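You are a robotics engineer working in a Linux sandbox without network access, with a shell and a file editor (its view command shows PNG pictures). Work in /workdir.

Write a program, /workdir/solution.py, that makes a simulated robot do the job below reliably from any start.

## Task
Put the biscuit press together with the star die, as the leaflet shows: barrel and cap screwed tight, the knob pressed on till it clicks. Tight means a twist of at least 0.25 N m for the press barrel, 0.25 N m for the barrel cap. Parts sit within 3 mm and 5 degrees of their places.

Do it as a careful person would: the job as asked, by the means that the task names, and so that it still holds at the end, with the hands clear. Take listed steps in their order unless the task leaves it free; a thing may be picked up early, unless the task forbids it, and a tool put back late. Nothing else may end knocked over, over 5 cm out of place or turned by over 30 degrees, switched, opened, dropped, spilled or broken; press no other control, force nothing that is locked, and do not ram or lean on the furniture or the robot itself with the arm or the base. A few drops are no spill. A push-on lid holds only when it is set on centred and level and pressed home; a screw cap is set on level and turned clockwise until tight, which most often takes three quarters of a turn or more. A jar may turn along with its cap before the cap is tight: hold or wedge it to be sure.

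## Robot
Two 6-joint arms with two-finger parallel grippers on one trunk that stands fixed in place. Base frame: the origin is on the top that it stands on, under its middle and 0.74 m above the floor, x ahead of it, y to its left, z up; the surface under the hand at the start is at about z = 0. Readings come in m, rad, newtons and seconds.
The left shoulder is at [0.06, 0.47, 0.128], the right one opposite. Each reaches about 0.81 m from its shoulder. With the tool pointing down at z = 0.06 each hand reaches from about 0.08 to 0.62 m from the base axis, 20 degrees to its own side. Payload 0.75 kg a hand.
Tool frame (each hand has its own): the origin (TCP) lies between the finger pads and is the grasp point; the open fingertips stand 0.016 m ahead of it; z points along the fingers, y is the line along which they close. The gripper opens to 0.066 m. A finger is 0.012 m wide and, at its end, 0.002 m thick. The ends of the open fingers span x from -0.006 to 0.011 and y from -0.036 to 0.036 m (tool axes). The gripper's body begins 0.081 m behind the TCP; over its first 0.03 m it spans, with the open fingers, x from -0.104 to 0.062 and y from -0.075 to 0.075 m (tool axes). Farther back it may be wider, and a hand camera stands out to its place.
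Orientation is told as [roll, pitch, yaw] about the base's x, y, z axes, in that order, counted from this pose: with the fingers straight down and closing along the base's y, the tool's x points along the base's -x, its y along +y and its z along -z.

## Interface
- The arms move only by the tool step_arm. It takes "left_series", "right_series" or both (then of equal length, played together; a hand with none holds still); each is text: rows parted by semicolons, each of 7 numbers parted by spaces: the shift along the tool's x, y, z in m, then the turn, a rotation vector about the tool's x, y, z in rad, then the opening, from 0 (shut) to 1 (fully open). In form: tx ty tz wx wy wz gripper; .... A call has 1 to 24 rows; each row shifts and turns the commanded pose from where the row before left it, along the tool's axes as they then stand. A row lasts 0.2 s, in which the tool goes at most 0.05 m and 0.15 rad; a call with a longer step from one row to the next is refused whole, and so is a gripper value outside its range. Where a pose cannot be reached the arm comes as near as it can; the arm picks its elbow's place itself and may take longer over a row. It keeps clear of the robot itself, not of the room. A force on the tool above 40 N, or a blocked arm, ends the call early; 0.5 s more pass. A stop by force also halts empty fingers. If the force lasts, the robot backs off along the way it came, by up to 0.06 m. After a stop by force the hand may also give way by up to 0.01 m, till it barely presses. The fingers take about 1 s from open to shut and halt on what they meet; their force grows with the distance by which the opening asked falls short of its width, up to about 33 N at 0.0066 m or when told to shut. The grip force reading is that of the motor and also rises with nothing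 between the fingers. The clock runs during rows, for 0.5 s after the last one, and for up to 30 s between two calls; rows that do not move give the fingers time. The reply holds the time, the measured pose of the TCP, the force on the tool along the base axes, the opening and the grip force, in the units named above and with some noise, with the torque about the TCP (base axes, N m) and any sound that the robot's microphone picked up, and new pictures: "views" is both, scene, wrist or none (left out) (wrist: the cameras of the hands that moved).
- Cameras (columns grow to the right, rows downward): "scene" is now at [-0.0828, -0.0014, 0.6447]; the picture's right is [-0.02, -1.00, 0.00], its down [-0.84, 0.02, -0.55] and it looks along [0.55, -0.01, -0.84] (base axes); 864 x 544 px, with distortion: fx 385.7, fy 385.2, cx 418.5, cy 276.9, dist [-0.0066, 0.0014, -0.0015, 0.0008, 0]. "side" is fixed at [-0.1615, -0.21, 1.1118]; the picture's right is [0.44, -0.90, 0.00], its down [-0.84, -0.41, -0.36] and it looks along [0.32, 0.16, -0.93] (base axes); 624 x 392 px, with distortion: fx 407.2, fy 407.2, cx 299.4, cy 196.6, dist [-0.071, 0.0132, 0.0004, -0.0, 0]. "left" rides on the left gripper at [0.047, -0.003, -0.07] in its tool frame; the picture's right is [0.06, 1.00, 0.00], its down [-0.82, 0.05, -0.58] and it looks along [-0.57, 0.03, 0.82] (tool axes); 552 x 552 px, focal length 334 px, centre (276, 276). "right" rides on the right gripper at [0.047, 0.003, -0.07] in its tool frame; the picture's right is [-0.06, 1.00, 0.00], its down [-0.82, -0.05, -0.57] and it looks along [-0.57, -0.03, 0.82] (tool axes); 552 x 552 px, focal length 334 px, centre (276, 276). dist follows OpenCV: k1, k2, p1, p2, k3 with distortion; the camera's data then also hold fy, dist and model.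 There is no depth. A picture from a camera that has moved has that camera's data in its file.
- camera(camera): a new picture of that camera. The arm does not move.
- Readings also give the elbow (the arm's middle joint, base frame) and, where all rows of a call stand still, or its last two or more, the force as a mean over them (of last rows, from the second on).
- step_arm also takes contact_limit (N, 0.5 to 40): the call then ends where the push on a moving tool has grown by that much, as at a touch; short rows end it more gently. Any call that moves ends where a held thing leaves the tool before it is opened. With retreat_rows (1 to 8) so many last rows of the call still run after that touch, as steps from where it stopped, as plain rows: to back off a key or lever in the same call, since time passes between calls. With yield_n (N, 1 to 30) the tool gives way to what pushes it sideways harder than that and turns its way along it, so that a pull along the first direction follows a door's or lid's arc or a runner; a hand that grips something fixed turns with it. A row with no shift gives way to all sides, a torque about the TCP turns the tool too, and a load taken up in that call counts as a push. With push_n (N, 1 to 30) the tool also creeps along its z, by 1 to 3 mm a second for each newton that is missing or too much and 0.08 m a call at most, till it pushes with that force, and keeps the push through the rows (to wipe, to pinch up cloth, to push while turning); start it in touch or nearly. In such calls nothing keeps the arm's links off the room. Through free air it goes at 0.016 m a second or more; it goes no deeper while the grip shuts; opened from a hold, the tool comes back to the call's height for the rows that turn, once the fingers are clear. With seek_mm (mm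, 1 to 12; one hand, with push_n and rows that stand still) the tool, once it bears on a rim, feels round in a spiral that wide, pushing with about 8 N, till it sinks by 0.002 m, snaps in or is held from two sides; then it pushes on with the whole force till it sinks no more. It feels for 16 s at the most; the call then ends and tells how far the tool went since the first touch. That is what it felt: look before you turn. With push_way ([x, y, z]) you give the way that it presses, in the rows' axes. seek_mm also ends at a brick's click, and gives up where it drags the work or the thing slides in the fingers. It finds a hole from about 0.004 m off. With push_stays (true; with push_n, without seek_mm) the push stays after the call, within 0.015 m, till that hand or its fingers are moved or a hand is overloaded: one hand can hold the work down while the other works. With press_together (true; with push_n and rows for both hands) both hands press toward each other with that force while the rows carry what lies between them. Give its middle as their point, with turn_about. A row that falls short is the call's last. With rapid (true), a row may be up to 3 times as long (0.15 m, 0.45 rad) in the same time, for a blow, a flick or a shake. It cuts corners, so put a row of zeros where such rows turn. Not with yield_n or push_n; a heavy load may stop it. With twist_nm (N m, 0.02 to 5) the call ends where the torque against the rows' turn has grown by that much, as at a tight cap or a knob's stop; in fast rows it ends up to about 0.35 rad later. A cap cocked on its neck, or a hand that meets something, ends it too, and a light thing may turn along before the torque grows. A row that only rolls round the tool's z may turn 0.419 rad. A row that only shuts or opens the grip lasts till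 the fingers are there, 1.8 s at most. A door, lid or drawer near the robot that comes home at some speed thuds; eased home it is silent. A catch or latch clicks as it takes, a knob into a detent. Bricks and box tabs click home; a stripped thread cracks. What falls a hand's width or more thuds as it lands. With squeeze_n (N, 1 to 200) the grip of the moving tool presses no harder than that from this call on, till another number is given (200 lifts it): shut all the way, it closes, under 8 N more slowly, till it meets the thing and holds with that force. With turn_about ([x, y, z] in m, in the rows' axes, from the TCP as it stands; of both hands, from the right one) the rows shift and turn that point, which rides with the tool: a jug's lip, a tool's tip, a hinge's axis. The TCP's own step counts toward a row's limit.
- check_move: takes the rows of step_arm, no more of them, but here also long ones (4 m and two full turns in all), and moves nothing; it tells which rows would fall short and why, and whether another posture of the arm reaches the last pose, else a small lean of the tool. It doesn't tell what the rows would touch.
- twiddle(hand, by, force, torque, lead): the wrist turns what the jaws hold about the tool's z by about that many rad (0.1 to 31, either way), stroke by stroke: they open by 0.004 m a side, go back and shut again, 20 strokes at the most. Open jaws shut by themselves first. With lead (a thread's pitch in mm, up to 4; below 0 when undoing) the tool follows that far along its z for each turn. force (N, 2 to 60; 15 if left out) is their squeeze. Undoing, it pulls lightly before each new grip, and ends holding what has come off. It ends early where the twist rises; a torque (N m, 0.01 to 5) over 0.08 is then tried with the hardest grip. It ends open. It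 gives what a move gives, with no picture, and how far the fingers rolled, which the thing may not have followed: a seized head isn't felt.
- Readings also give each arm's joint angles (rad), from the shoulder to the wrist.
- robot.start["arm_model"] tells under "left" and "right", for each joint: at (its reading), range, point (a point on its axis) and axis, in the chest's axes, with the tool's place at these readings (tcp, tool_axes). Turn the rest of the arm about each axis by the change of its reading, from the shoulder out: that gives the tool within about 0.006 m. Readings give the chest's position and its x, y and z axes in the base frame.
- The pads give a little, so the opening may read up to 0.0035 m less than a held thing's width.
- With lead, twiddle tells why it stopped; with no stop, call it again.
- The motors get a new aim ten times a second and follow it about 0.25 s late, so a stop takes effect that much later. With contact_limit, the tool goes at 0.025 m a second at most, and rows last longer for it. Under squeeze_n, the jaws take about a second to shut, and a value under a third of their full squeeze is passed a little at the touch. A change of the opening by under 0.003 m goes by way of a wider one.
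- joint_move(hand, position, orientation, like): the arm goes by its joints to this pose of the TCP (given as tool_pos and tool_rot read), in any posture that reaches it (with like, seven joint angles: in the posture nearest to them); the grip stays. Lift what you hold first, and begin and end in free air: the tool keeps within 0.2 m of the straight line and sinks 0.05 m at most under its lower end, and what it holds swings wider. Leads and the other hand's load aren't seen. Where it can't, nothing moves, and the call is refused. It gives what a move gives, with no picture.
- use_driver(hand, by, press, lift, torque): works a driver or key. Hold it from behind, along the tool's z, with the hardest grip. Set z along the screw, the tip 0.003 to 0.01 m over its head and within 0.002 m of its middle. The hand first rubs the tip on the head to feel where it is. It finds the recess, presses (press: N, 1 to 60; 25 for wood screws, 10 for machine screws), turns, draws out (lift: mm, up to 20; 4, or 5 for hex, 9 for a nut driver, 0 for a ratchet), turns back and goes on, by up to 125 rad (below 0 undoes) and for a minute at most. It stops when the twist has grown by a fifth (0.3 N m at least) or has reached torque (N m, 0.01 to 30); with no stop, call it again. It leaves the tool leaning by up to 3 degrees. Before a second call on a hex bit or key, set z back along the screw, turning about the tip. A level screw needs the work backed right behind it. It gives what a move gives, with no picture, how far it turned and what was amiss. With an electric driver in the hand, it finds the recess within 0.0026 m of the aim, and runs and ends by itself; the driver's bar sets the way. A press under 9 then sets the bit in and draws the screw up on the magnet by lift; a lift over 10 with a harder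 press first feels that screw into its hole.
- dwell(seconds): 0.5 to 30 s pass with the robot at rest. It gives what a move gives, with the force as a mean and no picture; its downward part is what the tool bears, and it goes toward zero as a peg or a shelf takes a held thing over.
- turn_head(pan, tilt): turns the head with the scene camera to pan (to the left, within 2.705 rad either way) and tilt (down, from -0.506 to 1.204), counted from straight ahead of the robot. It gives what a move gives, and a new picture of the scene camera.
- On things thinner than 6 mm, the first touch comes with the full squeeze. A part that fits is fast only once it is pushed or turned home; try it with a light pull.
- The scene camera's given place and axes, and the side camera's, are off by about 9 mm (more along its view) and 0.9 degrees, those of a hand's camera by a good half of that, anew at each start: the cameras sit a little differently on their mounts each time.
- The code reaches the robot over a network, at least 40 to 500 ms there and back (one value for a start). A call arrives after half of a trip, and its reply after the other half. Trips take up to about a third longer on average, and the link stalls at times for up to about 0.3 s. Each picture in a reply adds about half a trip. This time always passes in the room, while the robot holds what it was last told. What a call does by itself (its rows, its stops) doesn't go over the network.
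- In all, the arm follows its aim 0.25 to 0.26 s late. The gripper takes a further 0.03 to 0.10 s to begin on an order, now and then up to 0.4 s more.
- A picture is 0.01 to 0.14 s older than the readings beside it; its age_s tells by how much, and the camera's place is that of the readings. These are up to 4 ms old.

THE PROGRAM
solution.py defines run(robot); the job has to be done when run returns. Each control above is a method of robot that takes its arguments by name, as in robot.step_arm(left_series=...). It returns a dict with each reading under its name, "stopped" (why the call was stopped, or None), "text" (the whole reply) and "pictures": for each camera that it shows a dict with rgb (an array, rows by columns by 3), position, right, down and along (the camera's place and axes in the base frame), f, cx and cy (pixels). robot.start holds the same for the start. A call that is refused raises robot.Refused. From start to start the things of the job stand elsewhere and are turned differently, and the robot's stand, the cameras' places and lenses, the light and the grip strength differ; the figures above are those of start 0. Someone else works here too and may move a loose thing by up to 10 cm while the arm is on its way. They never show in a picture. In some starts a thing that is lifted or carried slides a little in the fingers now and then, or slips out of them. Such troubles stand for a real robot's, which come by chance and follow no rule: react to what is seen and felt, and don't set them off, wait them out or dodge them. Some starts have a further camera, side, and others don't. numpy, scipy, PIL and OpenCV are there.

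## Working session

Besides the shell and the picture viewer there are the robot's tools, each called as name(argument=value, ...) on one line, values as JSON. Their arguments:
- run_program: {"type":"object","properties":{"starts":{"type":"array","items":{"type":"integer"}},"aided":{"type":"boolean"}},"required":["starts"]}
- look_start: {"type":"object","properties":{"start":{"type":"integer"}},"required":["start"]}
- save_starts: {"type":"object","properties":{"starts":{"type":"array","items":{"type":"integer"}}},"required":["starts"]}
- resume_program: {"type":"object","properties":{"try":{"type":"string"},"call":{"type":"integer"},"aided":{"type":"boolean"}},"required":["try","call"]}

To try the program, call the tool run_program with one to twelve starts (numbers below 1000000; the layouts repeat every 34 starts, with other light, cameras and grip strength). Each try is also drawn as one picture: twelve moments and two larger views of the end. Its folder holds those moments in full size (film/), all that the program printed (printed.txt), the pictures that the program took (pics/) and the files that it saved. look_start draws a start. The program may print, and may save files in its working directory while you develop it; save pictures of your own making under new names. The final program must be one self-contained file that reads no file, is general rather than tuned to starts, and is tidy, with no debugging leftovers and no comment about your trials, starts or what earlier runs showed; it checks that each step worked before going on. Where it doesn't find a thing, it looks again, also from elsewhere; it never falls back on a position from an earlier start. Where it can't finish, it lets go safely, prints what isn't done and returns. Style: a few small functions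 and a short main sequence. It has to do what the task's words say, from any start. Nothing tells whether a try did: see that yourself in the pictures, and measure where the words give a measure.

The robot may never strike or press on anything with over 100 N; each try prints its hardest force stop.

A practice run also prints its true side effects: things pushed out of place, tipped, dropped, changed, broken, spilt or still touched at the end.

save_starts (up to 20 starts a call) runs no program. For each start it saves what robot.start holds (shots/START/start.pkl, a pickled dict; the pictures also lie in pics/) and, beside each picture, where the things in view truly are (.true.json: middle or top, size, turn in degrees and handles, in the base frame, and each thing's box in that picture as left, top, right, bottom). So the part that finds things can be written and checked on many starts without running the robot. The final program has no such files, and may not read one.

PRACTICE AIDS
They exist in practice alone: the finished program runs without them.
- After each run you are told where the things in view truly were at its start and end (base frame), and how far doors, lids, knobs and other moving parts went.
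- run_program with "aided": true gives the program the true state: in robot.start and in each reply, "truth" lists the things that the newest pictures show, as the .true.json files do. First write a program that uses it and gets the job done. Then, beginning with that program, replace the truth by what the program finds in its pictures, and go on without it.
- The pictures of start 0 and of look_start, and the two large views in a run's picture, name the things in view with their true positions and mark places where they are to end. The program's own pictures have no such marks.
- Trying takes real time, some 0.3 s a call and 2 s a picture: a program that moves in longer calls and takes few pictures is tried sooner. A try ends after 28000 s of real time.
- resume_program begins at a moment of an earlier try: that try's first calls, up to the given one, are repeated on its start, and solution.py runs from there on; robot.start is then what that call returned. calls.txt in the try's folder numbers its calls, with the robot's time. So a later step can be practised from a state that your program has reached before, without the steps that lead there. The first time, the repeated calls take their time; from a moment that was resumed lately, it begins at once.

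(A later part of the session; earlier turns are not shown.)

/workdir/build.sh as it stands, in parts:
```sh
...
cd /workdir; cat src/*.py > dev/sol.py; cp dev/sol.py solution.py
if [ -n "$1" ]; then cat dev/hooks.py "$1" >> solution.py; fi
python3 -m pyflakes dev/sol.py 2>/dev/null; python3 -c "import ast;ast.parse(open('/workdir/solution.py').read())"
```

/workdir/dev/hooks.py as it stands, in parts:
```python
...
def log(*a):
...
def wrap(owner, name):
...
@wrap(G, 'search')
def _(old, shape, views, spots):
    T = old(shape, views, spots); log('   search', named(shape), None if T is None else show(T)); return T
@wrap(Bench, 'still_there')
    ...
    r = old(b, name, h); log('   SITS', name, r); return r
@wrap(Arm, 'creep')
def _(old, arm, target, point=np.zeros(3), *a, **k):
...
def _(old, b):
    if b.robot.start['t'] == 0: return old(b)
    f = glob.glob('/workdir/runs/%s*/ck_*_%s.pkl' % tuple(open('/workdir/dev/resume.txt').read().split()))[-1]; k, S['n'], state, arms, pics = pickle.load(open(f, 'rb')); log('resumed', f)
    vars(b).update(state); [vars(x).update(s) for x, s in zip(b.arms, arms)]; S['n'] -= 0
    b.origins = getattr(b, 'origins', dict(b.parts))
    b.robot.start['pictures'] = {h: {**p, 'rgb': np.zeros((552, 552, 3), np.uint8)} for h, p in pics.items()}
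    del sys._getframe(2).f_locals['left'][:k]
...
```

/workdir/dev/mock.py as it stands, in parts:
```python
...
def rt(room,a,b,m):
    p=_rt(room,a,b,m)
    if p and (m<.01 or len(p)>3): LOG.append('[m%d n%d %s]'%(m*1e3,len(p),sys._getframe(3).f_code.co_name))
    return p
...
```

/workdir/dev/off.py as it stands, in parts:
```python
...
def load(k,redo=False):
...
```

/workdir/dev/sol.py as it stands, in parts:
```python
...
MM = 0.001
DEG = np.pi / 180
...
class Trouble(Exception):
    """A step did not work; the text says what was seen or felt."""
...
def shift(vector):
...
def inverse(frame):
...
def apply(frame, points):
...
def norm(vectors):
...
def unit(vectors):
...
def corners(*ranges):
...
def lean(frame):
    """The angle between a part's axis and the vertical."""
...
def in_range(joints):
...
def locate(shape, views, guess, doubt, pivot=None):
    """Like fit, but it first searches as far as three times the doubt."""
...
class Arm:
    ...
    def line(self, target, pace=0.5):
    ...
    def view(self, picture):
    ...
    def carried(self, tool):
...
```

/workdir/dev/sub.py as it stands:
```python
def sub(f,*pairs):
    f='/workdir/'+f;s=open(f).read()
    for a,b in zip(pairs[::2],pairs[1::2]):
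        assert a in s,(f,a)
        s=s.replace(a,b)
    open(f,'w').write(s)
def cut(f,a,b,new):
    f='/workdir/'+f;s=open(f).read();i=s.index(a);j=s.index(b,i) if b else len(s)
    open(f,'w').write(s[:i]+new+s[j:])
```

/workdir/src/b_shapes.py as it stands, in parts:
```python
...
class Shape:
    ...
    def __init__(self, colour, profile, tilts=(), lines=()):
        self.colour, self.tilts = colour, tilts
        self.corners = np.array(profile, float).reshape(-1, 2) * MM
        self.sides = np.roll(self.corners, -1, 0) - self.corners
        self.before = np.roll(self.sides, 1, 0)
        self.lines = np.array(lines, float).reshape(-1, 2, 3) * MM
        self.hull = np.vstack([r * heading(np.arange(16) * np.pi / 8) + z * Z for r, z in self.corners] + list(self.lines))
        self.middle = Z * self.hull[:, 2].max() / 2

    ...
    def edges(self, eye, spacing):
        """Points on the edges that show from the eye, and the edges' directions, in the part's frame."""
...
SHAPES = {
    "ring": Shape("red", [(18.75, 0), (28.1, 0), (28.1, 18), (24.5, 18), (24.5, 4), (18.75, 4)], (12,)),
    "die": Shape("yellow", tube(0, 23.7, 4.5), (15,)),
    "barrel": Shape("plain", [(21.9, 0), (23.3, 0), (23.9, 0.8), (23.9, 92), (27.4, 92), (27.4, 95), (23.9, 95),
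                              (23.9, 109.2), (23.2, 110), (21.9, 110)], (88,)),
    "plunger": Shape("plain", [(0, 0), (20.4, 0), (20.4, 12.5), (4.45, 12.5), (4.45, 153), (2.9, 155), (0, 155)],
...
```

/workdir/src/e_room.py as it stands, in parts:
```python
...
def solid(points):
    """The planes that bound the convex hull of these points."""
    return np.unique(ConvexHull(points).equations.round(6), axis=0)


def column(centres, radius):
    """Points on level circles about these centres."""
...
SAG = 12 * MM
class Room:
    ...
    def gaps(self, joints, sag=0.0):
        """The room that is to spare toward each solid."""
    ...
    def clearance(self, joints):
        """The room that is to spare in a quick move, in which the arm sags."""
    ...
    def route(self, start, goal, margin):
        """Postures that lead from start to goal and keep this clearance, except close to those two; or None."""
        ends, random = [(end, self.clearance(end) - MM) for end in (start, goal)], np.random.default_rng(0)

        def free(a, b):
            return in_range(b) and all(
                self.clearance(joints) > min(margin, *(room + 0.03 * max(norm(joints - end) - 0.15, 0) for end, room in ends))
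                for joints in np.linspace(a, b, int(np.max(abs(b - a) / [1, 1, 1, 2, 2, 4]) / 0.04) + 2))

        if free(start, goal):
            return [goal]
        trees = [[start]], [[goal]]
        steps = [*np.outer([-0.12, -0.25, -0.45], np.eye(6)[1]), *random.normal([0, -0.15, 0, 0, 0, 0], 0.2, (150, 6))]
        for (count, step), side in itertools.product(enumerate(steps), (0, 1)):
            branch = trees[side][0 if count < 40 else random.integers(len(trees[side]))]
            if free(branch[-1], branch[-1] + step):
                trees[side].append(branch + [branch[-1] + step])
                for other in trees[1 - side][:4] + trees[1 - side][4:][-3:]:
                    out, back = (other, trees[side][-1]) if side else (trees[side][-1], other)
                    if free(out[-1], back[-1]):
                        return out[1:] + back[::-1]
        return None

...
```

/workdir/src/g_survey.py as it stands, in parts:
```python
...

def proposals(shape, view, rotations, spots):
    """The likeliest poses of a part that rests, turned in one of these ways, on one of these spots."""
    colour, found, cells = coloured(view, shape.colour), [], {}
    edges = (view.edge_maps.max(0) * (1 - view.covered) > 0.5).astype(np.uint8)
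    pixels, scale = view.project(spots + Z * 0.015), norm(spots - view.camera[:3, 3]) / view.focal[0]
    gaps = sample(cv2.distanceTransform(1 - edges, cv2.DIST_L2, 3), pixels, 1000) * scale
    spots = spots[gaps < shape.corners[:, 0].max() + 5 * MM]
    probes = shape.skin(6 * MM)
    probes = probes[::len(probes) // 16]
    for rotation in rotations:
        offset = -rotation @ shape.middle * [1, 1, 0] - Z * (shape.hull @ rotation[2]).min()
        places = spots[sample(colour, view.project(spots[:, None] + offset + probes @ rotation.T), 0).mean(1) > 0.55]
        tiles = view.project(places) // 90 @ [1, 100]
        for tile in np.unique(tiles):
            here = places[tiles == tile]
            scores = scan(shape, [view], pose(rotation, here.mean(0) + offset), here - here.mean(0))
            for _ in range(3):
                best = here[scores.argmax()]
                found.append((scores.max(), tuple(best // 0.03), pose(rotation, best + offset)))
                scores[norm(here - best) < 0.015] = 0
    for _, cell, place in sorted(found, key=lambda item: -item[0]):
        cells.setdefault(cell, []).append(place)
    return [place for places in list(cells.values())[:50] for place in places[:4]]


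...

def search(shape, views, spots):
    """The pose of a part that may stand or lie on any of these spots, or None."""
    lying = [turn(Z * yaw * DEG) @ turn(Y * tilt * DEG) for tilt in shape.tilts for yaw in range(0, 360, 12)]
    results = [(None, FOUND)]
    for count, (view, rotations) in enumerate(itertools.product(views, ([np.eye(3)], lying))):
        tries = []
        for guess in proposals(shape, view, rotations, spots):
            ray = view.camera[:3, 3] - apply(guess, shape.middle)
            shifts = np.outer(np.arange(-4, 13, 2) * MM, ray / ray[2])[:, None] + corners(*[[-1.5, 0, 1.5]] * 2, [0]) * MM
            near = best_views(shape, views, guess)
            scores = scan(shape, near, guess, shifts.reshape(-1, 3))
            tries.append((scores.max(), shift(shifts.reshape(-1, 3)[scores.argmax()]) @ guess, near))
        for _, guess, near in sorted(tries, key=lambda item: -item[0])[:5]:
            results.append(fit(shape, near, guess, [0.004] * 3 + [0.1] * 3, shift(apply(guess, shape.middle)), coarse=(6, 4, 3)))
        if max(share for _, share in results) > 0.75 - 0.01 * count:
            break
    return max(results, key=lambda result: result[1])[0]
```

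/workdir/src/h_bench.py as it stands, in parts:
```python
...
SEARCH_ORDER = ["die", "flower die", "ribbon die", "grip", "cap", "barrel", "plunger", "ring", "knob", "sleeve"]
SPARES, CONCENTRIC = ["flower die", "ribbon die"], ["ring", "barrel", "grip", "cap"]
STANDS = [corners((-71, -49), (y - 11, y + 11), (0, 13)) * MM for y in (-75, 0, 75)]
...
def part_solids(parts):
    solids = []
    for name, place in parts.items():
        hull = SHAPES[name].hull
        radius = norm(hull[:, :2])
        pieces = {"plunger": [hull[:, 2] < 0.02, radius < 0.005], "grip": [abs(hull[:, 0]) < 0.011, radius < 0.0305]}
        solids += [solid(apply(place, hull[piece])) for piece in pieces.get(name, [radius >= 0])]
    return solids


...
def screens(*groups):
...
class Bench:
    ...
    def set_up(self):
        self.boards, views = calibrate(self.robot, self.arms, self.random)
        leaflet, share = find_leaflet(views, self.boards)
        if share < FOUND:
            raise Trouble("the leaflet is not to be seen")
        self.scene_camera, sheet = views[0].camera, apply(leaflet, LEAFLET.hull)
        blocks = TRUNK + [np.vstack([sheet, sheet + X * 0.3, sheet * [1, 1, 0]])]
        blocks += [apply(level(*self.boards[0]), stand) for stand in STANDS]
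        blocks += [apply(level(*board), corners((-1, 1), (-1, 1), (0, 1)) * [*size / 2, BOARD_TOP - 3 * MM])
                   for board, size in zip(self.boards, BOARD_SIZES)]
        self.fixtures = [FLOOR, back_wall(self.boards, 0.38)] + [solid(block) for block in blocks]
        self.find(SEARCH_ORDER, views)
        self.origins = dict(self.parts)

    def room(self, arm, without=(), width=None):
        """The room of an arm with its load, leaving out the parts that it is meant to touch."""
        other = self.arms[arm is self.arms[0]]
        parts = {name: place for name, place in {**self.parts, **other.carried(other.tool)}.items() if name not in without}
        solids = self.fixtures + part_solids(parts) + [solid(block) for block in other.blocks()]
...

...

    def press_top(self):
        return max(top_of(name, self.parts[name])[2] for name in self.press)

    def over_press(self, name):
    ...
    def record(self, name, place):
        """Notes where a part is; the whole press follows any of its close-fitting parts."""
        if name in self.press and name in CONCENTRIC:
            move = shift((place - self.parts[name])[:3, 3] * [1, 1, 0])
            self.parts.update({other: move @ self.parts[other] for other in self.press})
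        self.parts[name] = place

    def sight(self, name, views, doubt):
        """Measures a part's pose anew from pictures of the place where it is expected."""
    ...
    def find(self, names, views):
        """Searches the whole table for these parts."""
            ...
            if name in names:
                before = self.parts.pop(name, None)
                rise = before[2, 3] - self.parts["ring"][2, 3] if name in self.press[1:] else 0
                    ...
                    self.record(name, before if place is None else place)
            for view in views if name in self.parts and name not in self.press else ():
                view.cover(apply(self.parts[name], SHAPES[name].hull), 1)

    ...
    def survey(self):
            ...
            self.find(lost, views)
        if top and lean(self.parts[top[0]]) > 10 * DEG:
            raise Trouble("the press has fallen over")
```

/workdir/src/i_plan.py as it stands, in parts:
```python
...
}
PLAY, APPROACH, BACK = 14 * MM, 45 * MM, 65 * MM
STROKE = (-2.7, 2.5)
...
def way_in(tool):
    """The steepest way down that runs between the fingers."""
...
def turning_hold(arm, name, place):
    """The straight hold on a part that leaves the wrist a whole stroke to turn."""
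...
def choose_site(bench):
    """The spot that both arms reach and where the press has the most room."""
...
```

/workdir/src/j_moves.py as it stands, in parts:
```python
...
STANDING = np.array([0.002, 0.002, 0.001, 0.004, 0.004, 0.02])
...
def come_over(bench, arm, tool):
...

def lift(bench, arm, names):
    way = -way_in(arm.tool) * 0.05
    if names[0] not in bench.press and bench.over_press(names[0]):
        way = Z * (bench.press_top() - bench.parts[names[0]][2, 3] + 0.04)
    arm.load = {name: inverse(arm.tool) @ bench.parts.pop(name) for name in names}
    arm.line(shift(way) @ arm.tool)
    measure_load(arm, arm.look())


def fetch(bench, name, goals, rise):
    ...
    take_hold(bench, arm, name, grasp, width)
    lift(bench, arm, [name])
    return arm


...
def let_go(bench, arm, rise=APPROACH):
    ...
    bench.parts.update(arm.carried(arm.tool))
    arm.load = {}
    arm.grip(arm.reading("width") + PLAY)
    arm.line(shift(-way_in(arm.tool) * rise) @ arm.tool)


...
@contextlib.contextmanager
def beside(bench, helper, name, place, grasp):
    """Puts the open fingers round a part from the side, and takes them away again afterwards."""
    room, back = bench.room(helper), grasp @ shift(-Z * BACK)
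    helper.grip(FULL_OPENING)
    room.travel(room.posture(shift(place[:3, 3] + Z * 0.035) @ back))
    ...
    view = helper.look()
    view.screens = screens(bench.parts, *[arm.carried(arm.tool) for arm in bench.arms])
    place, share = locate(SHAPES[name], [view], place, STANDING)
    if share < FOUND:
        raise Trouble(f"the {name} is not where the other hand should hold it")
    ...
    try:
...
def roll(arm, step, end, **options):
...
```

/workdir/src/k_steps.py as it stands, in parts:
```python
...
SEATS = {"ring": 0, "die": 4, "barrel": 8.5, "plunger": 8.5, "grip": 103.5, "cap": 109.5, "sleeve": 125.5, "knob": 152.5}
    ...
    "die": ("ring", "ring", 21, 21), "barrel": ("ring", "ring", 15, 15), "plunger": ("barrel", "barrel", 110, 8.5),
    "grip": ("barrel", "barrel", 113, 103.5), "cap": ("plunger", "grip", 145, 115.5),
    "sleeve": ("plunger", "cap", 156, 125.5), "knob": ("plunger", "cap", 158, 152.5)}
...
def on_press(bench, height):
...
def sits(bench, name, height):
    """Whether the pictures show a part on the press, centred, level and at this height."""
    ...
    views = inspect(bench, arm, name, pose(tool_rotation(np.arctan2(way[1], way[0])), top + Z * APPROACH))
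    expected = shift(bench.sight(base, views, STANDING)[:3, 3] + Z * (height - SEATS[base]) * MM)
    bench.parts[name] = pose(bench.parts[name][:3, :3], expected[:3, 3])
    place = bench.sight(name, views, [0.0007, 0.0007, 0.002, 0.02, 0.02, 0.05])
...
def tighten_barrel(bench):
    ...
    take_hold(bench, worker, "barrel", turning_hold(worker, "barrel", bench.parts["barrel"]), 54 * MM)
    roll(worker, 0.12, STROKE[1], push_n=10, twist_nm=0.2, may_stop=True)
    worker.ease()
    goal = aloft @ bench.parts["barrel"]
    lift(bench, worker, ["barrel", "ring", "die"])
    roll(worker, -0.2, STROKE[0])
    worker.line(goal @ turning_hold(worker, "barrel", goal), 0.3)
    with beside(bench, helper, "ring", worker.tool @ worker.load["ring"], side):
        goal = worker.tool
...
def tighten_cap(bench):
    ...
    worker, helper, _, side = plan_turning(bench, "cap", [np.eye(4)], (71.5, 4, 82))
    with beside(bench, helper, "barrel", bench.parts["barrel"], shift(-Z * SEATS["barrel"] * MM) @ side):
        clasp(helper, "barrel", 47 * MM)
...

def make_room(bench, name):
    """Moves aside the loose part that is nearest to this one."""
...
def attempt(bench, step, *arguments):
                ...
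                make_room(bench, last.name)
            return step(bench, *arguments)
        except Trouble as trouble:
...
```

```bash
cd /workdir; export OMP_NUM_THREADS=1 OPENBLAS_NUM_THREADS=1; cat > /tmp/p.py <<'E'
import sys;sys.path.insert(0,'/workdir/dev')
from sub import *
sub('src/e_room.py','''    """The planes that bound the convex hull of these points."""
    return np.unique(ConvexHull(points).equations.round(6), axis=0)
''','''    """The planes that bound the convex hull of these points, with further ones that blunt its sharp edges."""
    ways = unit(np.delete(corners(*[(-1, 0, 1)] * 3), 13, 0))
    planes = np.vstack([ConvexHull(points).equations, np.c_[ways, -(points @ ways.T).max(0)]])
    return np.unique(planes.round(6), axis=0)
''',
'''        ends, random = [(end, self.clearance(end) - MM) for end in (start, goal)], np.random.default_rng(0)

        def free(a, b):
            return in_range(b) and all(
                self.clearance(joints) > min(margin, *(room + 0.03 * max(norm(joints - end) - 0.15, 0) for end, room in ends))
                for joints in np.linspace(a, b, int(np.max(abs(b - a) / [1, 1, 1, 2, 2, 4]) / 0.04) + 2))
''','''        ends, random = [(end, self.gaps(end, SAG) - MM) for end in (start, goal)], np.random.default_rng(0)

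        def clear(joints):
            needs = np.min([gaps + 0.03 * max(norm(joints - end) - 0.15, 0) for end, gaps in ends], 0)
            return np.all(self.gaps(joints, SAG) > np.minimum(needs, margin))

        def free(a, b):
            count = int(np.max(abs(b - a) / [1, 1, 1, 2, 2, 4]) / 0.025) + 2
            return in_range(b) and all(map(clear, np.linspace(a, b, count)))
''')
sub('src/b_shapes.py','''+ list(self.lines))''','''
                              + [*self.lines, *self.lines * [1, 1, 0]])''')
sub('src/b_shapes.py','self.corners] \n','self.corners]\n')
sub('src/h_bench.py','''        pieces = {"plunger"''','''        if name == "grip" and place[2, 3] > 0.05:
            solids.append(solid(apply(place, column([0 * Z, 6 * MM * Z], 56 * MM))))
            continue
        pieces = {"plunger"''',
'np.vstack([sheet, sheet + X * 0.3, sheet * [1, 1, 0]])','np.vstack([sheet, sheet + X * 0.3])',
'''            move = shift((place - self.parts[name])[:3, 3] * [1, 1, 0])
''','''            way = (place - self.parts[name])[:3, 3]
            move = shift(way * [1, 1, 0]) if abs(way[2]) < 8 * MM and lean(place) < FALLEN else place @ inverse(self.parts[name])
''',
'''SPARES, CONC''','''FALLEN = 10 * DEG
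SPARES, CONC''',
'''        if top and lean(self.parts[top[0]]) > 10 * DEG:
            raise Trouble("the press has fallen over")
''','')
cut('src/h_bench.py','''                before = self.parts.pop(name, None)''','''            for view in views if name in self.parts''','''                place = search(SHAPES[name], views, spots[free > 0], self.height(name) if name in self.press else 0)
                if place is not None:
                    self.record(name, place)
                elif name in self.press:
                    raise Trouble("the press is not to be seen")
                else:
                    self.parts.pop(name, None)
''')
sub('src/h_bench.py','''    def press_top(self):''','''    def height(self, name):
        """How far above the press's foot one of its parts sits."""
        return norm((self.parts[name] - self.parts["ring"])[:3, 3])

    def press_top(self):''')
sub('src/g_survey.py','''def search(shape, views, spots):
    """The pose of a part that may stand or lie on any of these spots, or None."""''','''def search(shape, views, spots, height):
    """The pose of a part that may lie on any of these spots or stand this high above them, or None."""''',
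'''(view, rotations) in enumerate(itertools.product(views, ([np.eye(3)], lying))):''','''(view, (rotations, up)) in enumerate(itertools.product(views, (([np.eye(3)], height), (lying, 0)))):''',
'proposals(shape, view, rotations, spots):\n            ray','proposals(shape, view, rotations, spots + Z * up):\n            ray')
sub('src/i_plan.py','14 * MM, 45 * MM, 65 * MM','14 * MM, 45 * MM, 80 * MM')
sub('src/j_moves.py','''def lift(bench, arm, names):
    way = -way_in(arm.tool) * 0.05
    if names[0] not in bench.press and bench.over_press(names[0]):
        way = Z * (bench.press_top() - bench.parts[names[0]][2, 3] + 0.04)
    arm.load = {name: inverse(arm.tool) @ bench.parts.pop(name) for name in names}
''','''def lift(bench, arm, name):
    """Lifts the gripped part clear; one that belongs to the press takes the others along."""
    names, way = [name] + bench.press * (name in bench.press), -way_in(arm.tool) * 0.05
    if name not in bench.press and bench.over_press(name):
        way = Z * (bench.press_top() - bench.parts[name][2, 3] + 0.04)
    arm.load = {part: inverse(arm.tool) @ bench.parts.pop(part) for part in dict.fromkeys(names)}
''','lift(bench, arm, [name])','lift(bench, arm, name)',
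'''def beside(bench, helper, name, place, grasp):''','''def beside(bench, helper, name, grasp):''',
'''    room, back = bench.room(helper), grasp @ shift(-Z * BACK)
''','''    room, back, place = bench.room(helper), grasp @ shift(-Z * BACK), bench.everything()[name]
''','''    view.screens = screens(bench.parts, *[arm.carried(arm.tool) for arm in bench.arms])
    place, share = locate(SHAPES[name], [view], place, STANDING)
''','''    view.screens = screens(bench.everything())
    place, share = locate(SHAPES[name], [view], bench.everything()[name], STANDING * [1, 1, 2, 2, 2, 1])
''')
sub('src/h_bench.py','''    def room(self''','''    def everything(self):
        """The poses of all parts, the carried ones too."""
        return {**self.parts, **{name: place for arm in self.arms for name, place in arm.carried(arm.tool).items()}}

    def room(self''',
'''{**self.parts, **other.carried(other.tool)}.items() if name not in without}''','''self.everything().items() if name not in [*without, *arm.load]}''')
sub('src/k_steps.py','push_n=10, twist','push_n=5, twist','''    lift(bench, worker, ["barrel", "ring", "die"])
    roll(worker, -0.2, STROKE[0])
    worker.line(goal @ turning_hold(worker, "barrel", goal), 0.3)
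    with beside(bench, helper, "ring", worker.tool @ worker.load["ring"], side):''','''    lift(bench, worker, "barrel")
    come_over(bench, worker, goal @ inverse(worker.held))
    roll(worker, -0.2, STROKE[0])
    with beside(bench, helper, "ring", side):''',
'beside(bench, helper, "barrel", bench.parts["barrel"], shift','beside(bench, helper, "barrel", shift',
'"cap": ("plunger", "grip", 145','"cap": ("plunger", None, 145',
'''    expected = shift(bench.sight(base, views, STANDING)[:3, 3] + Z * (height - SEATS[base]) * MM)
''','''    expected = shift(bench.sight(base or name, views, STANDING)[:3, 3])
    expected[2, 3] = expected[2, 3] + (height - SEATS[base]) * MM if base else on_press(bench, height)[2, 3]
''',
'''            arm.load = {}
            let_go''','''            let_go''',
'''def make_room(''','''def right_press(bench):
    """Stands the press up again if it has fallen over with nothing loose on it."""
    if bench.press and lean(bench.parts["ring"]) > FALLEN:
        if bench.press[-1] != "barrel":
            raise Trouble("the press has fallen over")
        move(bench, "barrel", [shift(choose_site(bench) + Z * bench.height("barrel"))])


def make_room(''','''            return step(bench''','''            right_press(bench)
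            return step(bench''')
sub('dev/hooks.py','def _(old, shape, views, spots):\n    T = old(shape, views, spots)','def _(old, shape, *a):\n    T = old(shape, *a)',
"@wrap(Arm, 'creep')","""@wrap(Room, 'route')
def _(old, r, a, b, m):
    p = old(r, a, b, m)
    if m < .01 or (p and len(p) > 3) or min(r.clearance(a), r.clearance(b)) < 0: log('    route m', m, p and len(p), 'ends %.0f %.0f' % (r.clearance(a) * 1e3, r.clearance(b) * 1e3), sys._getframe(3).f_code.co_name)
    return p
@wrap(Arm, 'creep')""")
sub('dev/mock.py',"if p and (m<.01 or len(p)>3): LOG.append('[m%d n%d %s]'%(m*1e3,len(p),","if p and (m<.01 or len(p)>3 or min(room.clearance(a),room.clearance(b))<0): LOG.append('[m%d n%d %.0f %.0f %s]'%(m*1e3,len(p),room.clearance(a)*1e3,room.clearance(b)*1e3,")
E
python3 /tmp/p.py; ./build.sh dev/none.py; (python3 dev/mock.py 0 2 3 4 5 6 7 8 9 10 19 14 > dev/m1.txt 2>&1 &) ; timeout 560 python3 dev/mock.py 1 28 11 12 13 15 16 17 18 20 21 22 | cut -c1-420; cat dev/m1.txt
```

```text
1 site [140. -20.   0.] ring:r t0 c24 | die:r t0 c11 | barrel:l t0 c74 | TURN r | plunger:r t15 c115 | grip:r t0 c5 | cap:l t0 c35 | TURN r | sleeve:r t0 c11 | knob:r t15 c47 calls 655 pics 74 cpu 45
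28 site [140.  20.   0.] ring:r t0 c5 | [m15 n3 -6 29 come_over] | die:r t0 c11 | barrel:r t-30 c20 | TURN r | plunger:r t15 c107 | grip:r t0 c5 | cap:l t0 c56 | TURN l | sleeve:r t-15 c12 | knob:l t0 c55 calls 673 pics 74 cpu 44
11 site [260.   0.   0.] barrel:r t0 c79 | ring:r t0 c45 | die:r t0 c16 | barrel:r t0 c78 | TURN r | plunger:l t-30 c123 | grip:r t15 c6 | cap:l t-15 c14 | TURN l | sleeve:r t-15 c75 | knob:r t15 c14 calls 711 pics 80 cpu 50
12 site [170.   0.   0.] plunger:l t0 c116 | ring:r t0 c53 | die:r t0 c16 | barrel:l t0 c87 | TURN r | plunger:l t15 c137 | grip:r t0 c5 | cap:l t0 c50 | TURN r | sleeve:r t0 c18 | knob:r t15 c40 calls 708 pics 80 cpu 51
13 site [230. -10.   0.] ring:r t0 c47 | die:r t0 c16 | barrel:l t0 c65 | TURN r | plunger:r t15 c109 | grip:r t0 c5 | cap:l t-15 c45 | TURN l | sleeve:r t70 c9 | knob:r t30 c3 calls 677 pics 74 cpu 45
15 site [200.   0.   0.] cap:l t0 c56 | ring:l t0 c35 | die:r t0 c16 | barrel:l t0 c79 | TURN l | plunger:l t15 c89 | grip:r t0 c5 | cap:l t-15 c34 | TURN r | sleeve:r t0 c14 | knob:r t15 c21 calls 715 pics 80 cpu 53
16 site [150.   0.   0.] plunger:l t0 c123 | ring:r t0 c46 | die:r t0 c16 | barrel:l t0 c79 | TURN r | plunger:l t15 c129 | grip:r t0 c5 | cap:l t0 c70 | TURN r | sleeve:r t0 c23 | knob:r t-55 c13 calls 710 pics 80 cpu 53
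17 site [170.   0.   0.] ring:r t0 c41 | die:r t0 c16 | barrel:l t0 c79 | TURN l | plunger:r t15 c118 | grip:r t0 c6 | cap:l t0 c37 | TURN l | sleeve:r t0 c24 | knob:l t15 c19 calls 658 pics 74 cpu 50
18 site [140.  10.   0.] ring:l t0 c49 | die:r t0 c16 | barrel:r t0 c79 | TURN l | plunger:l t15 c123 | grip:r t0 c5 | cap:l t0 c56 | TURN l | sleeve:r t-15 c40 | knob:r t15 c20 calls 662 pics 74 cpu 52
20 site [220. -10.   0.] barrel:l t0 c74 | ring:r t0 c41 | die:r t0 c16 | barrel:l t0 c79 | TURN r | plunger:r t15 c80 | grip:r t0 c4 | cap:l t-15 c39 | TURN l | [m15 n4 9 172 tighten_cap] | sleeve:r t-15 c19 | knob:l t15 c19 calls 726 pics 80 cpu 63
0 no truth flower die
0 site [220.   0.   0.] ring:r t0 c36 | die:r t0 c16 | barrel:l t15 c75 | TURN r | plunger:l t15 c115 | grip:r t0 c5 | cap:l t-15 c9 | TURN r | sleeve:r t-15 c23 | knob:l t15 c10 calls 670 pics 74 cpu 44
2 site [160.   0.   0.] plunger:l t0 c110 | ring:r t0 c51 | die:r t0 c16 | barrel:l t0 c76 | TURN r | plunger:l t15 c121 | grip:r t0 c5 | cap:l t-15 c5 | TURN l | sleeve:r t15 c24 | knob:l t15 c11 calls 714 pics 80 cpu 53
3 site [160.   0.   0.] ring:l t0 c32 | die:r t0 c16 | barrel:l t0 c30 | TURN l | plunger:l t15 c96 | grip:r t0 c5 | cap:r t15 c14 | TURN l | sleeve:r t0 c16 | knob:r t30 c11 calls 667 pics 74 cpu 47
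4 site [130. -30.   0.] ring:r t0 c19 | die:r t0 c16 | barrel:l t0 c79 | TURN r | plunger:r t15 c103 | grip:r t0 c5 | cap:l t15 c8 | TURN r | sleeve:r t0 c23 | knob:l t15 c34 calls 674 pics 74 cpu 44
5 site [140.  10.   0.] cap:l t0 c21 | ring:l t0 c24 | die:r t0 c16 | barrel:l t0 c71 | TURN l | plunger:l t15 c123 | grip:r t0 c5 | cap:l t0 c62 | TURN r | sleeve:r t-15 c11 | knob:l t0 c23 calls 715 pics 80 cpu 55
6 site [140.   0.   0.] ring:l t0 c27 | die:r t0 c16 | barrel:l t0 c79 | TURN l | plunger:r t15 c106 | grip:r t0 c5 | cap:l t0 c35 | TURN r | sleeve:r t0 c39 | knob:r t15 c20 calls 662 pics 74 cpu 44
7 no truth flower die
7 site [170.   0.   0.] ring:l t0 c63 | die:r t0 c11 | barrel:l t-15 c79 | TURN r | plunger:l t15 c117 | grip:r t0 c5 | cap:l t0 c10 | TURN r | sleeve:r t0 c7 | knob:l t15 c26 calls 670 pics 74 cpu 45
8 site [140.   0.   0.] ring:r t0 c20 | die:r t0 c16 | barrel:l t0 c79 | TURN r | plunger:r t15 c115 | grip:r t0 c5 | cap:l t0 c49 | TURN r | sleeve:r t0 c22 | knob:r t-15 c20 calls 663 pics 74 cpu 50
9 site [160.   0.   0.] ring:r t0 c13 | die:r t0 c16 | barrel:l t0 c71 | TURN l | plunger:l t15 c123 | grip:r t0 c5 | cap:l t0 c10 | TURN r | sleeve:r t0 c57 | knob:l t-15 c40 calls 655 pics 74 cpu 46
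10 site [140. -20.   0.] ring:r t0 c33 | die:r t0 c16 | barrel:l t0 c76 | TURN r | plunger:l t15 c117 | grip:r t0 c5 | cap:l t0 c52 | TURN r | sleeve:r t15 c28 | knob:l t15 c19 calls 662 pics 74 cpu 53
19 site [170.   0.   0.] ring:l t0 c56 | die:r t0 c16 | barrel:l t0 c79 | TURN l | plunger:l t-70 c34 | grip:r t0 c5 | cap:l t0 c4 | TURN r | sleeve:r t0 c13 | knob:l t15 c39 calls 662 pics 74 cpu 50
```

```bash
cd /workdir; pkill -f mock.py; cat > dev/sum.sh <<'E'
#!/bin/bash
# sum.sh RUN : short summary of each start
for d in /workdir/runs/$1_start*; do echo "== $(basename $d) $(grep -c STEP $d/log.txt) steps; $(tail -1 $d/log.txt | cut -c1-60)"; grep "TROUBLE\|False\|SEEK\|Traceback\|REFUSED\|not there\|route m 0.00\|route m -\|thud\|left the\|slip" $d/log.txt | cut -c1-${2:-170} | head -${3:-14}; done
E
chmod +x dev/sum.sh
```

```text
(no output)
```

run_program(starts=[0,3,4,5,13,14])

```text
start 0: the program ran to its end; ended at 1345 s after 1007 calls; force stops 0; side effects: none; picture: runs/039_start0/film.png
truly, at the start (base frame, m): die ring middle [0.174, -0.003, 0.009], turned 113.0 degrees; star die middle [0.178, -0.185, 0.019], turned 90.0 degrees; plunger middle [0.084, 0.276, 0.078], turned -90.0 degrees; finger grip middle [0.288, -0.16, 0.019], turned -90.0 degrees; stop sleeve middle [0.048, -0.088, 0.012], turned -167.0 degrees; press barrel middle [0.408, 0.281, 0.055], turned 87.0 degrees; barrel cap middle [0.189, 0.296, 0.016], turned -111.0 degrees; plunger knob middle [0.096, 0.035, 0.015], turned 46.0 degrees; ribbon die middle [0.178, -0.26, 0.019], turned 90.0 degrees; yellow t-shirt middle [0.2, -0.693, 0.011]; barrel board middle [0.238, 0.22, 0.004], turned -90.0 degrees; die board middle [0.238, -0.185, 0.008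], turned -90.0 degrees
truly, at the end (base frame, m): die ring middle [0.227, -0.004, 0.009], turned -165.0 degrees; star die middle [0.227, -0.003, 0.006], turned -157.0 degrees; plunger middle [0.227, -0.003, 0.086], turned -5.0 degrees; finger grip middle [0.226, -0.005, 0.107], turned -92.0 degrees; stop sleeve middle [0.227, -0.003, 0.138], turned 138.0 degrees; press barrel middle [0.227, -0.004, 0.064], turned 118.0 degrees; barrel cap middle [0.227, -0.004, 0.118], turned -11.0 degrees; plunger knob middle [0.227, -0.003, 0.167], turned -13.0 degrees; ribbon die middle [0.178, -0.26, 0.019], turned 90.0 degrees; yellow t-shirt middle [0.2, -0.693, 0.011]; barrel board middle [0.238, 0.22, 0.004], turned -90.0 degrees; die board middle [0.238, -0.185, 0.008], turned -90.0 degrees
The press is put together.

start 3: the program ran to its end; ended at 1496 s after 1031 calls; force stops 0; side effects: none; picture: runs/039_start3/film.png
truly, at the start (base frame, m): die ring middle [0.154, 0.015, 0.009], turned -53.0 degrees; star die middle [0.128, -0.235, 0.019], turned 90.0 degrees; plunger middle [0.122, 0.11, 0.086], turned 143.0 degrees; finger grip middle [0.238, -0.21, 0.019], turned -90.0 degrees; stop sleeve middle [0.273, -0.095, 0.012], turned -178.0 degrees; press barrel middle [-0.001, 0.125, 0.055], turned -96.0 degrees; barrel cap middle [0.267, -0.029, 0.008], turned -16.0 degrees; plunger knob middle [0.065, -0.066, 0.015], turned 162.0 degrees; press leaflet middle [0.431, 0.054, 0.133], turned -87.0 degrees; barrel board middle [0.188, 0.17, 0.004], turned -90.0 degrees; flower die middle [0.128, -0.16, 0.019], turned 90.0 degrees; die board middle [0.188, -0.235, 0.008], turned -90.0 degrees; ribbon die middle [0.128, -0.31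, 0.019], turned 90.0 degrees
truly, at the end (base frame, m): die ring middle [0.162, 0.005, 0.009], turned -178.0 degrees; star die middle [0.162, 0.005, 0.006], turned 144.0 degrees; plunger middle [0.163, 0.004, 0.086], turned -172.0 degrees; finger grip middle [0.162, 0.004, 0.107], turned -90.0 degrees; stop sleeve middle [0.162, 0.005, 0.138], turned 31.0 degrees; press barrel middle [0.162, 0.005, 0.064], turned -31.0 degrees; barrel cap middle [0.162, 0.005, 0.118], turned -48.0 degrees; plunger knob middle [0.162, 0.004, 0.167], turned 177.0 degrees; ribbon die middle [0.128, -0.31, 0.019], turned 90.0 degrees; die board middle [0.188, -0.235, 0.008], turned -90.0 degrees; yellow t-shirt middle [0.15, -0.743, 0.011]; barrel board middle [0.188, 0.17, 0.004], turned -90.0 degrees; flower die middle [0.128, -0.16, 0.019], turned 90.0 degrees
The press is put together.

start 4: the program ran to its end; ended at 1350 s after 1026 calls; force stops 0; side effects: none; picture: runs/039_start4/film.png
truly, at the start (base frame, m): die ring middle [0.233, -0.056, 0.009], turned 98.0 degrees; star die middle [0.228, -0.235, 0.019], turned 90.0 degrees; plunger middle [0.213, 0.02, 0.078], turned -19.0 degrees; finger grip middle [0.338, -0.21, 0.019], turned -90.0 degrees; stop sleeve middle [0.083, -0.186, 0.012], turned 54.0 degrees; press barrel middle [0.316, 0.093, 0.063], turned -60.0 degrees; barrel cap middle [0.183, 0.192, 0.015], turned -81.0 degrees; plunger knob middle [0.28, 0.308, 0.015], turned -44.0 degrees; barrel board middle [0.288, 0.17, 0.004], turned -90.0 degrees; die board middle [0.288, -0.235, 0.008], turned -90.0 degrees; flower die middle [0.228, -0.16, 0.019], turned 90.0 degrees; press leaflet middle [0.526, -0.024, 0.133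], turned -87.0 degrees; ribbon die middle [0.228, -0.31, 0.019], turned 90.0 degrees
truly, at the end (base frame, m): die ring middle [0.125, -0.025, 0.009], turned -109.0 degrees; star die middle [0.124, -0.025, 0.006], turned -165.0 degrees; plunger middle [0.125, -0.025, 0.086], turned -21.0 degrees; finger grip middle [0.124, -0.026, 0.107], turned -100.0 degrees; stop sleeve middle [0.125, -0.025, 0.138], turned -96.0 degrees; press barrel middle [0.125, -0.025, 0.064], turned 58.0 degrees; barrel cap middle [0.125, -0.025, 0.118], turned 15.0 degrees; plunger knob middle [0.125, -0.025, 0.167], turned -14.0 degrees; ribbon die middle [0.228, -0.31, 0.019], turned 90.0 degrees; die board middle [0.288, -0.235, 0.008], turned -90.0 degrees; yellow t-shirt middle [0.25, -0.743, 0.011]; flower die middle [0.228, -0.16, 0.019], turned 90.0 degrees; barrel board middle [0.288, 0.17, 0.004], turned -90.0 degrees
The press is put together.

start 5: the program ran to its end; ended at 1306 s after 1070 calls; force stops 0; side effects: none; picture: runs/039_start5/film.png
truly, at the start (base frame, m): die ring middle [0.21, -0.002, 0.009], turned 6.0 degrees; star die middle [0.178, -0.185, 0.019], turned 90.0 degrees; plunger middle [0.185, 0.26, 0.086], turned 145.0 degrees; finger grip middle [0.288, -0.16, 0.019], turned -90.0 degrees; stop sleeve middle [0.276, -0.054, 0.012], turned 66.0 degrees; press barrel middle [0.247, 0.108, 0.055], turned 82.0 degrees; barrel cap middle [0.1, 0.047, 0.008], turned 157.0 degrees; plunger knob middle [0.305, 0.004, 0.015], turned 55.0 degrees; press leaflet middle [0.462, 0.022, 0.133], turned -90.0 degrees; flower die middle [0.178, -0.11, 0.019], turned 90.0 degrees; die board middle [0.238, -0.185, 0.008], turned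 -90.0 degrees; barrel board middle [0.24, 0.225, 0.004], turned -95.0 degrees; ribbon die middle [0.178, -0.26, 0.019], turned 90.0 degrees
truly, at the end (base frame, m): die ring middle [0.153, 0.011, 0.009], turned -107.0 degrees; star die middle [0.153, 0.011, 0.006], turned -56.0 degrees; plunger middle [0.153, 0.01, 0.086], turned -177.0 degrees; finger grip middle [0.153, 0.01, 0.107], turned -82.0 degrees; stop sleeve middle [0.153, 0.01, 0.138], turned 67.0 degrees; press barrel middle [0.153, 0.011, 0.064], turned -115.0 degrees; barrel cap middle [0.153, 0.011, 0.118], turned 141.0 degrees; plunger knob middle [0.153, 0.01, 0.167], turned 99.0 degrees; ribbon die middle [0.178, -0.26, 0.019], turned 90.0 degrees; yellow t-shirt middle [0.2, -0.693, 0.011]; barrel board middle [0.24, 0.225, 0.004], turned -95.0 degrees; die board middle [0.238, -0.185, 0.008], turned -90.0 degrees
The press is put together.

start 13: the program ran to its end; ended at 1299 s after 967 calls; force stops 0; side effects: press stop is still touched; picture: runs/039_start13/film.png
truly, at the start (base frame, m): die ring middle [0.298, -0.071, 0.009], turned -85.0 degrees; star die middle [0.178, -0.285, 0.019], turned 90.0 degrees; plunger middle [0.103, -0.13, 0.078], turned -176.0 degrees; finger grip middle [0.288, -0.26, 0.019], turned -90.0 degrees; stop sleeve middle [0.224, -0.418, 0.009], turned 0.0 degrees; press barrel middle [0.047, 0.142, 0.055], turned 60.0 degrees; barrel cap middle [0.245, 0.281, 0.008], turned 89.0 degrees; plunger knob middle [0.13, 0.017, 0.015], turned 152.0 degrees; press leaflet middle [0.489, -0.076, 0.133], turned -81.0 degrees; barrel board middle [0.238, 0.12, 0.004], turned -90.0 degrees; die board middle [0.238, -0.285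, 0.008], turned -90.0 degrees; ribbon die middle [0.178, -0.36, 0.019], turned 90.0 degrees; flower die middle [0.178, -0.21, 0.019], turned 90.0 degrees
truly, at the end (base frame, m): die ring middle [0.229, -0.012, 0.009], turned -33.0 degrees; star die middle [0.23, -0.012, 0.006], turned -145.0 degrees; plunger middle [0.229, -0.011, 0.086], turned 118.0 degrees; finger grip middle [0.228, -0.011, 0.107], turned -94.0 degrees; stop sleeve middle [0.231, -0.015, 0.18], turned 22.0 degrees; press barrel middle [0.229, -0.012, 0.064], turned 61.0 degrees; barrel cap middle [0.229, -0.012, 0.118], turned -141.0 degrees; plunger knob middle [0.13, 0.017, 0.015], turned 152.0 degrees; barrel board middle [0.238, 0.12, 0.004], turned -90.0 degrees; flower die middle [0.178, -0.21, 0.019], turned 90.0 degrees; press leaflet middle [0.489, -0.076, 0.133], turned -81.0 degrees; die board middle [0.238, -0.285, 0.008], turned -90.0 degrees; ribbon die middle [0.178, -0.36, 0.019], turned 90.0 degrees
Mishap: the sleeve does not go onto the press.
Mishap: there is no room to handle the sleeve.
Mishap: there is no room to handle the sleeve.
Mishap: there is no room to handle the sleeve.
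Mishap: there is no room to handle the sleeve.
Stopped: there is no room to handle the sleeve. Not done: put the sleeve on, press the knob on.

start 14: the program ran to its end; ended at 1079 s after 900 calls; force stops 0; side effects: press stop is still touched; picture: runs/039_start14/film.png
truly, at the start (base frame, m): die ring middle [0.239, 0.034, 0.009], turned -119.0 degrees; star die middle [0.178, -0.185, 0.019], turned 90.0 degrees; plunger middle [0.074, 0.252, 0.078], turned 113.0 degrees; finger grip middle [0.288, -0.16, 0.019], turned -90.0 degrees; stop sleeve middle [0.362, -0.272, 0.009], turned -86.0 degrees; press barrel middle [0.298, 0.357, 0.025], turned -177.0 degrees; barrel cap middle [0.143, 0.036, 0.008], turned 107.0 degrees; plunger knob middle [0.094, 0.145, 0.015], turned -146.0 degrees; flower die middle [0.178, -0.11, 0.019], turned 90.0 degrees; die board middle [0.238, -0.185, 0.008], turned -90.0 degrees; ribbon die middle [0.178, -0.26, 0.019], turned 90.0 degrees; press leaflet middle [0.48, 0.031, 0.133], turned -89.0 degrees; barrel board middle [0.238, 0.211, 0.004], turned -86.0 degrees
truly, at the end (base frame, m): die ring middle [0.257, 0.0, 0.009], turned 111.0 degrees; star die middle [0.257, 0.001, 0.006], turned 68.0 degrees; plunger middle [0.257, 0.001, 0.086], turned 166.0 degrees; finger grip middle [0.256, 0.0, 0.107], turned -95.0 degrees; stop sleeve middle [0.255, -0.006, 0.206], turned -22.0 degrees; press barrel middle [0.257, 0.0, 0.064], turned -16.0 degrees; barrel cap middle [0.257, 0.0, 0.118], turned 4.0 degrees; plunger knob middle [0.094, 0.145, 0.015], turned -146.0 degrees; flower die middle [0.178, -0.11, 0.019], turned 90.0 degrees; press leaflet middle [0.48, 0.031, 0.133],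 turned -89.0 degrees; die board middle [0.238, -0.185, 0.008], turned -90.0 degrees; barrel board middle [0.238, 0.211, 0.004], turned -86.0 degrees; ribbon die middle [0.178, -0.26, 0.019], turned 90.0 degrees
Mishap: the plunger is not where it was expected.
Mishap: there is no room to handle the sleeve.
Mishap: there is no room to handle the sleeve.
Mishap: there is no room to handle the sleeve.
Mishap: there is no room to handle the sleeve.
Stopped: there is no room to handle the sleeve. Not done: put the sleeve on, press the knob on.
```

```bash
/workdir/dev/sum.sh 039
```

```text
== 039_start0 10 steps; 1007 1345 END cpu 116
 648  867     SEEK moved [ 4.7  7.5 -3.5] F [-7.3  9.6  1. ]
== 039_start13 9 steps;  967 1299 END cpu 122
 967 1299 !!!! TROUBLE the sleeve does not go onto the press ['run', 'attempt', 'mount', 'put_on']
 967 1299 !!!! TROUBLE there is no room to handle the sleeve ['attempt', 'free_hands', 'set_down', 'plan_put', 'cheapest', '__init__']
 967 1299 !!!! TROUBLE there is no room to handle the sleeve ['attempt', 'free_hands', 'set_down', 'plan_put', 'cheapest', '__init__']
 967 1299 !!!! TROUBLE there is no room to handle the sleeve ['attempt', 'free_hands', 'set_down', 'plan_put', 'cheapest', '__init__']
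 967 1299 !!!! TROUBLE there is no room to handle the sleeve ['attempt', 'free_hands', 'set_down', 'plan_put', 'cheapest', '__init__']
 967 1299 !!!! TROUBLE there is no room to handle the sleeve ['run', 'free_hands', 'set_down', 'plan_put', 'cheapest', '__init__']
== 039_start14 9 steps;  900 1079 END cpu 137
 472  595     SEEK moved [  6.6  -0.5 -80.8] F [-0.8  0.7  2.8]
 900 1079 !!!! TROUBLE the plunger is not where it was expected ['attempt', 'mount', 'put_on', 'enter', 'sight']
 900 1079 !!!! TROUBLE there is no room to handle the sleeve ['attempt', 'free_hands', 'set_down', 'plan_put', 'cheapest', '__init__']
 900 1079 !!!! TROUBLE there is no room to handle the sleeve ['attempt', 'free_hands', 'set_down', 'plan_put', 'cheapest', '__init__']
 900 1079 !!!! TROUBLE there is no room to handle the sleeve ['attempt', 'free_hands', 'set_down', 'plan_put', 'cheapest', '__init__']
 900 1079 !!!! TROUBLE there is no room to handle the sleeve ['attempt', 'free_hands', 'set_down', 'plan_put', 'cheapest', '__init__']
 900 1079 !!!! TROUBLE there is no room to handle the sleeve ['run', 'free_hands', 'set_down', 'plan_put', 'cheapest', '__init__']
== 039_start3 10 steps; 1031 1496 END cpu 123
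== 039_start4 10 steps; 1026 1350 END cpu 115
== 039_start5 10 steps; 1070 1306 END cpu 135
 703  862     SEEK moved [ 1.1  3.7 -3.3] F [-1.1  0.2  4.3]
```

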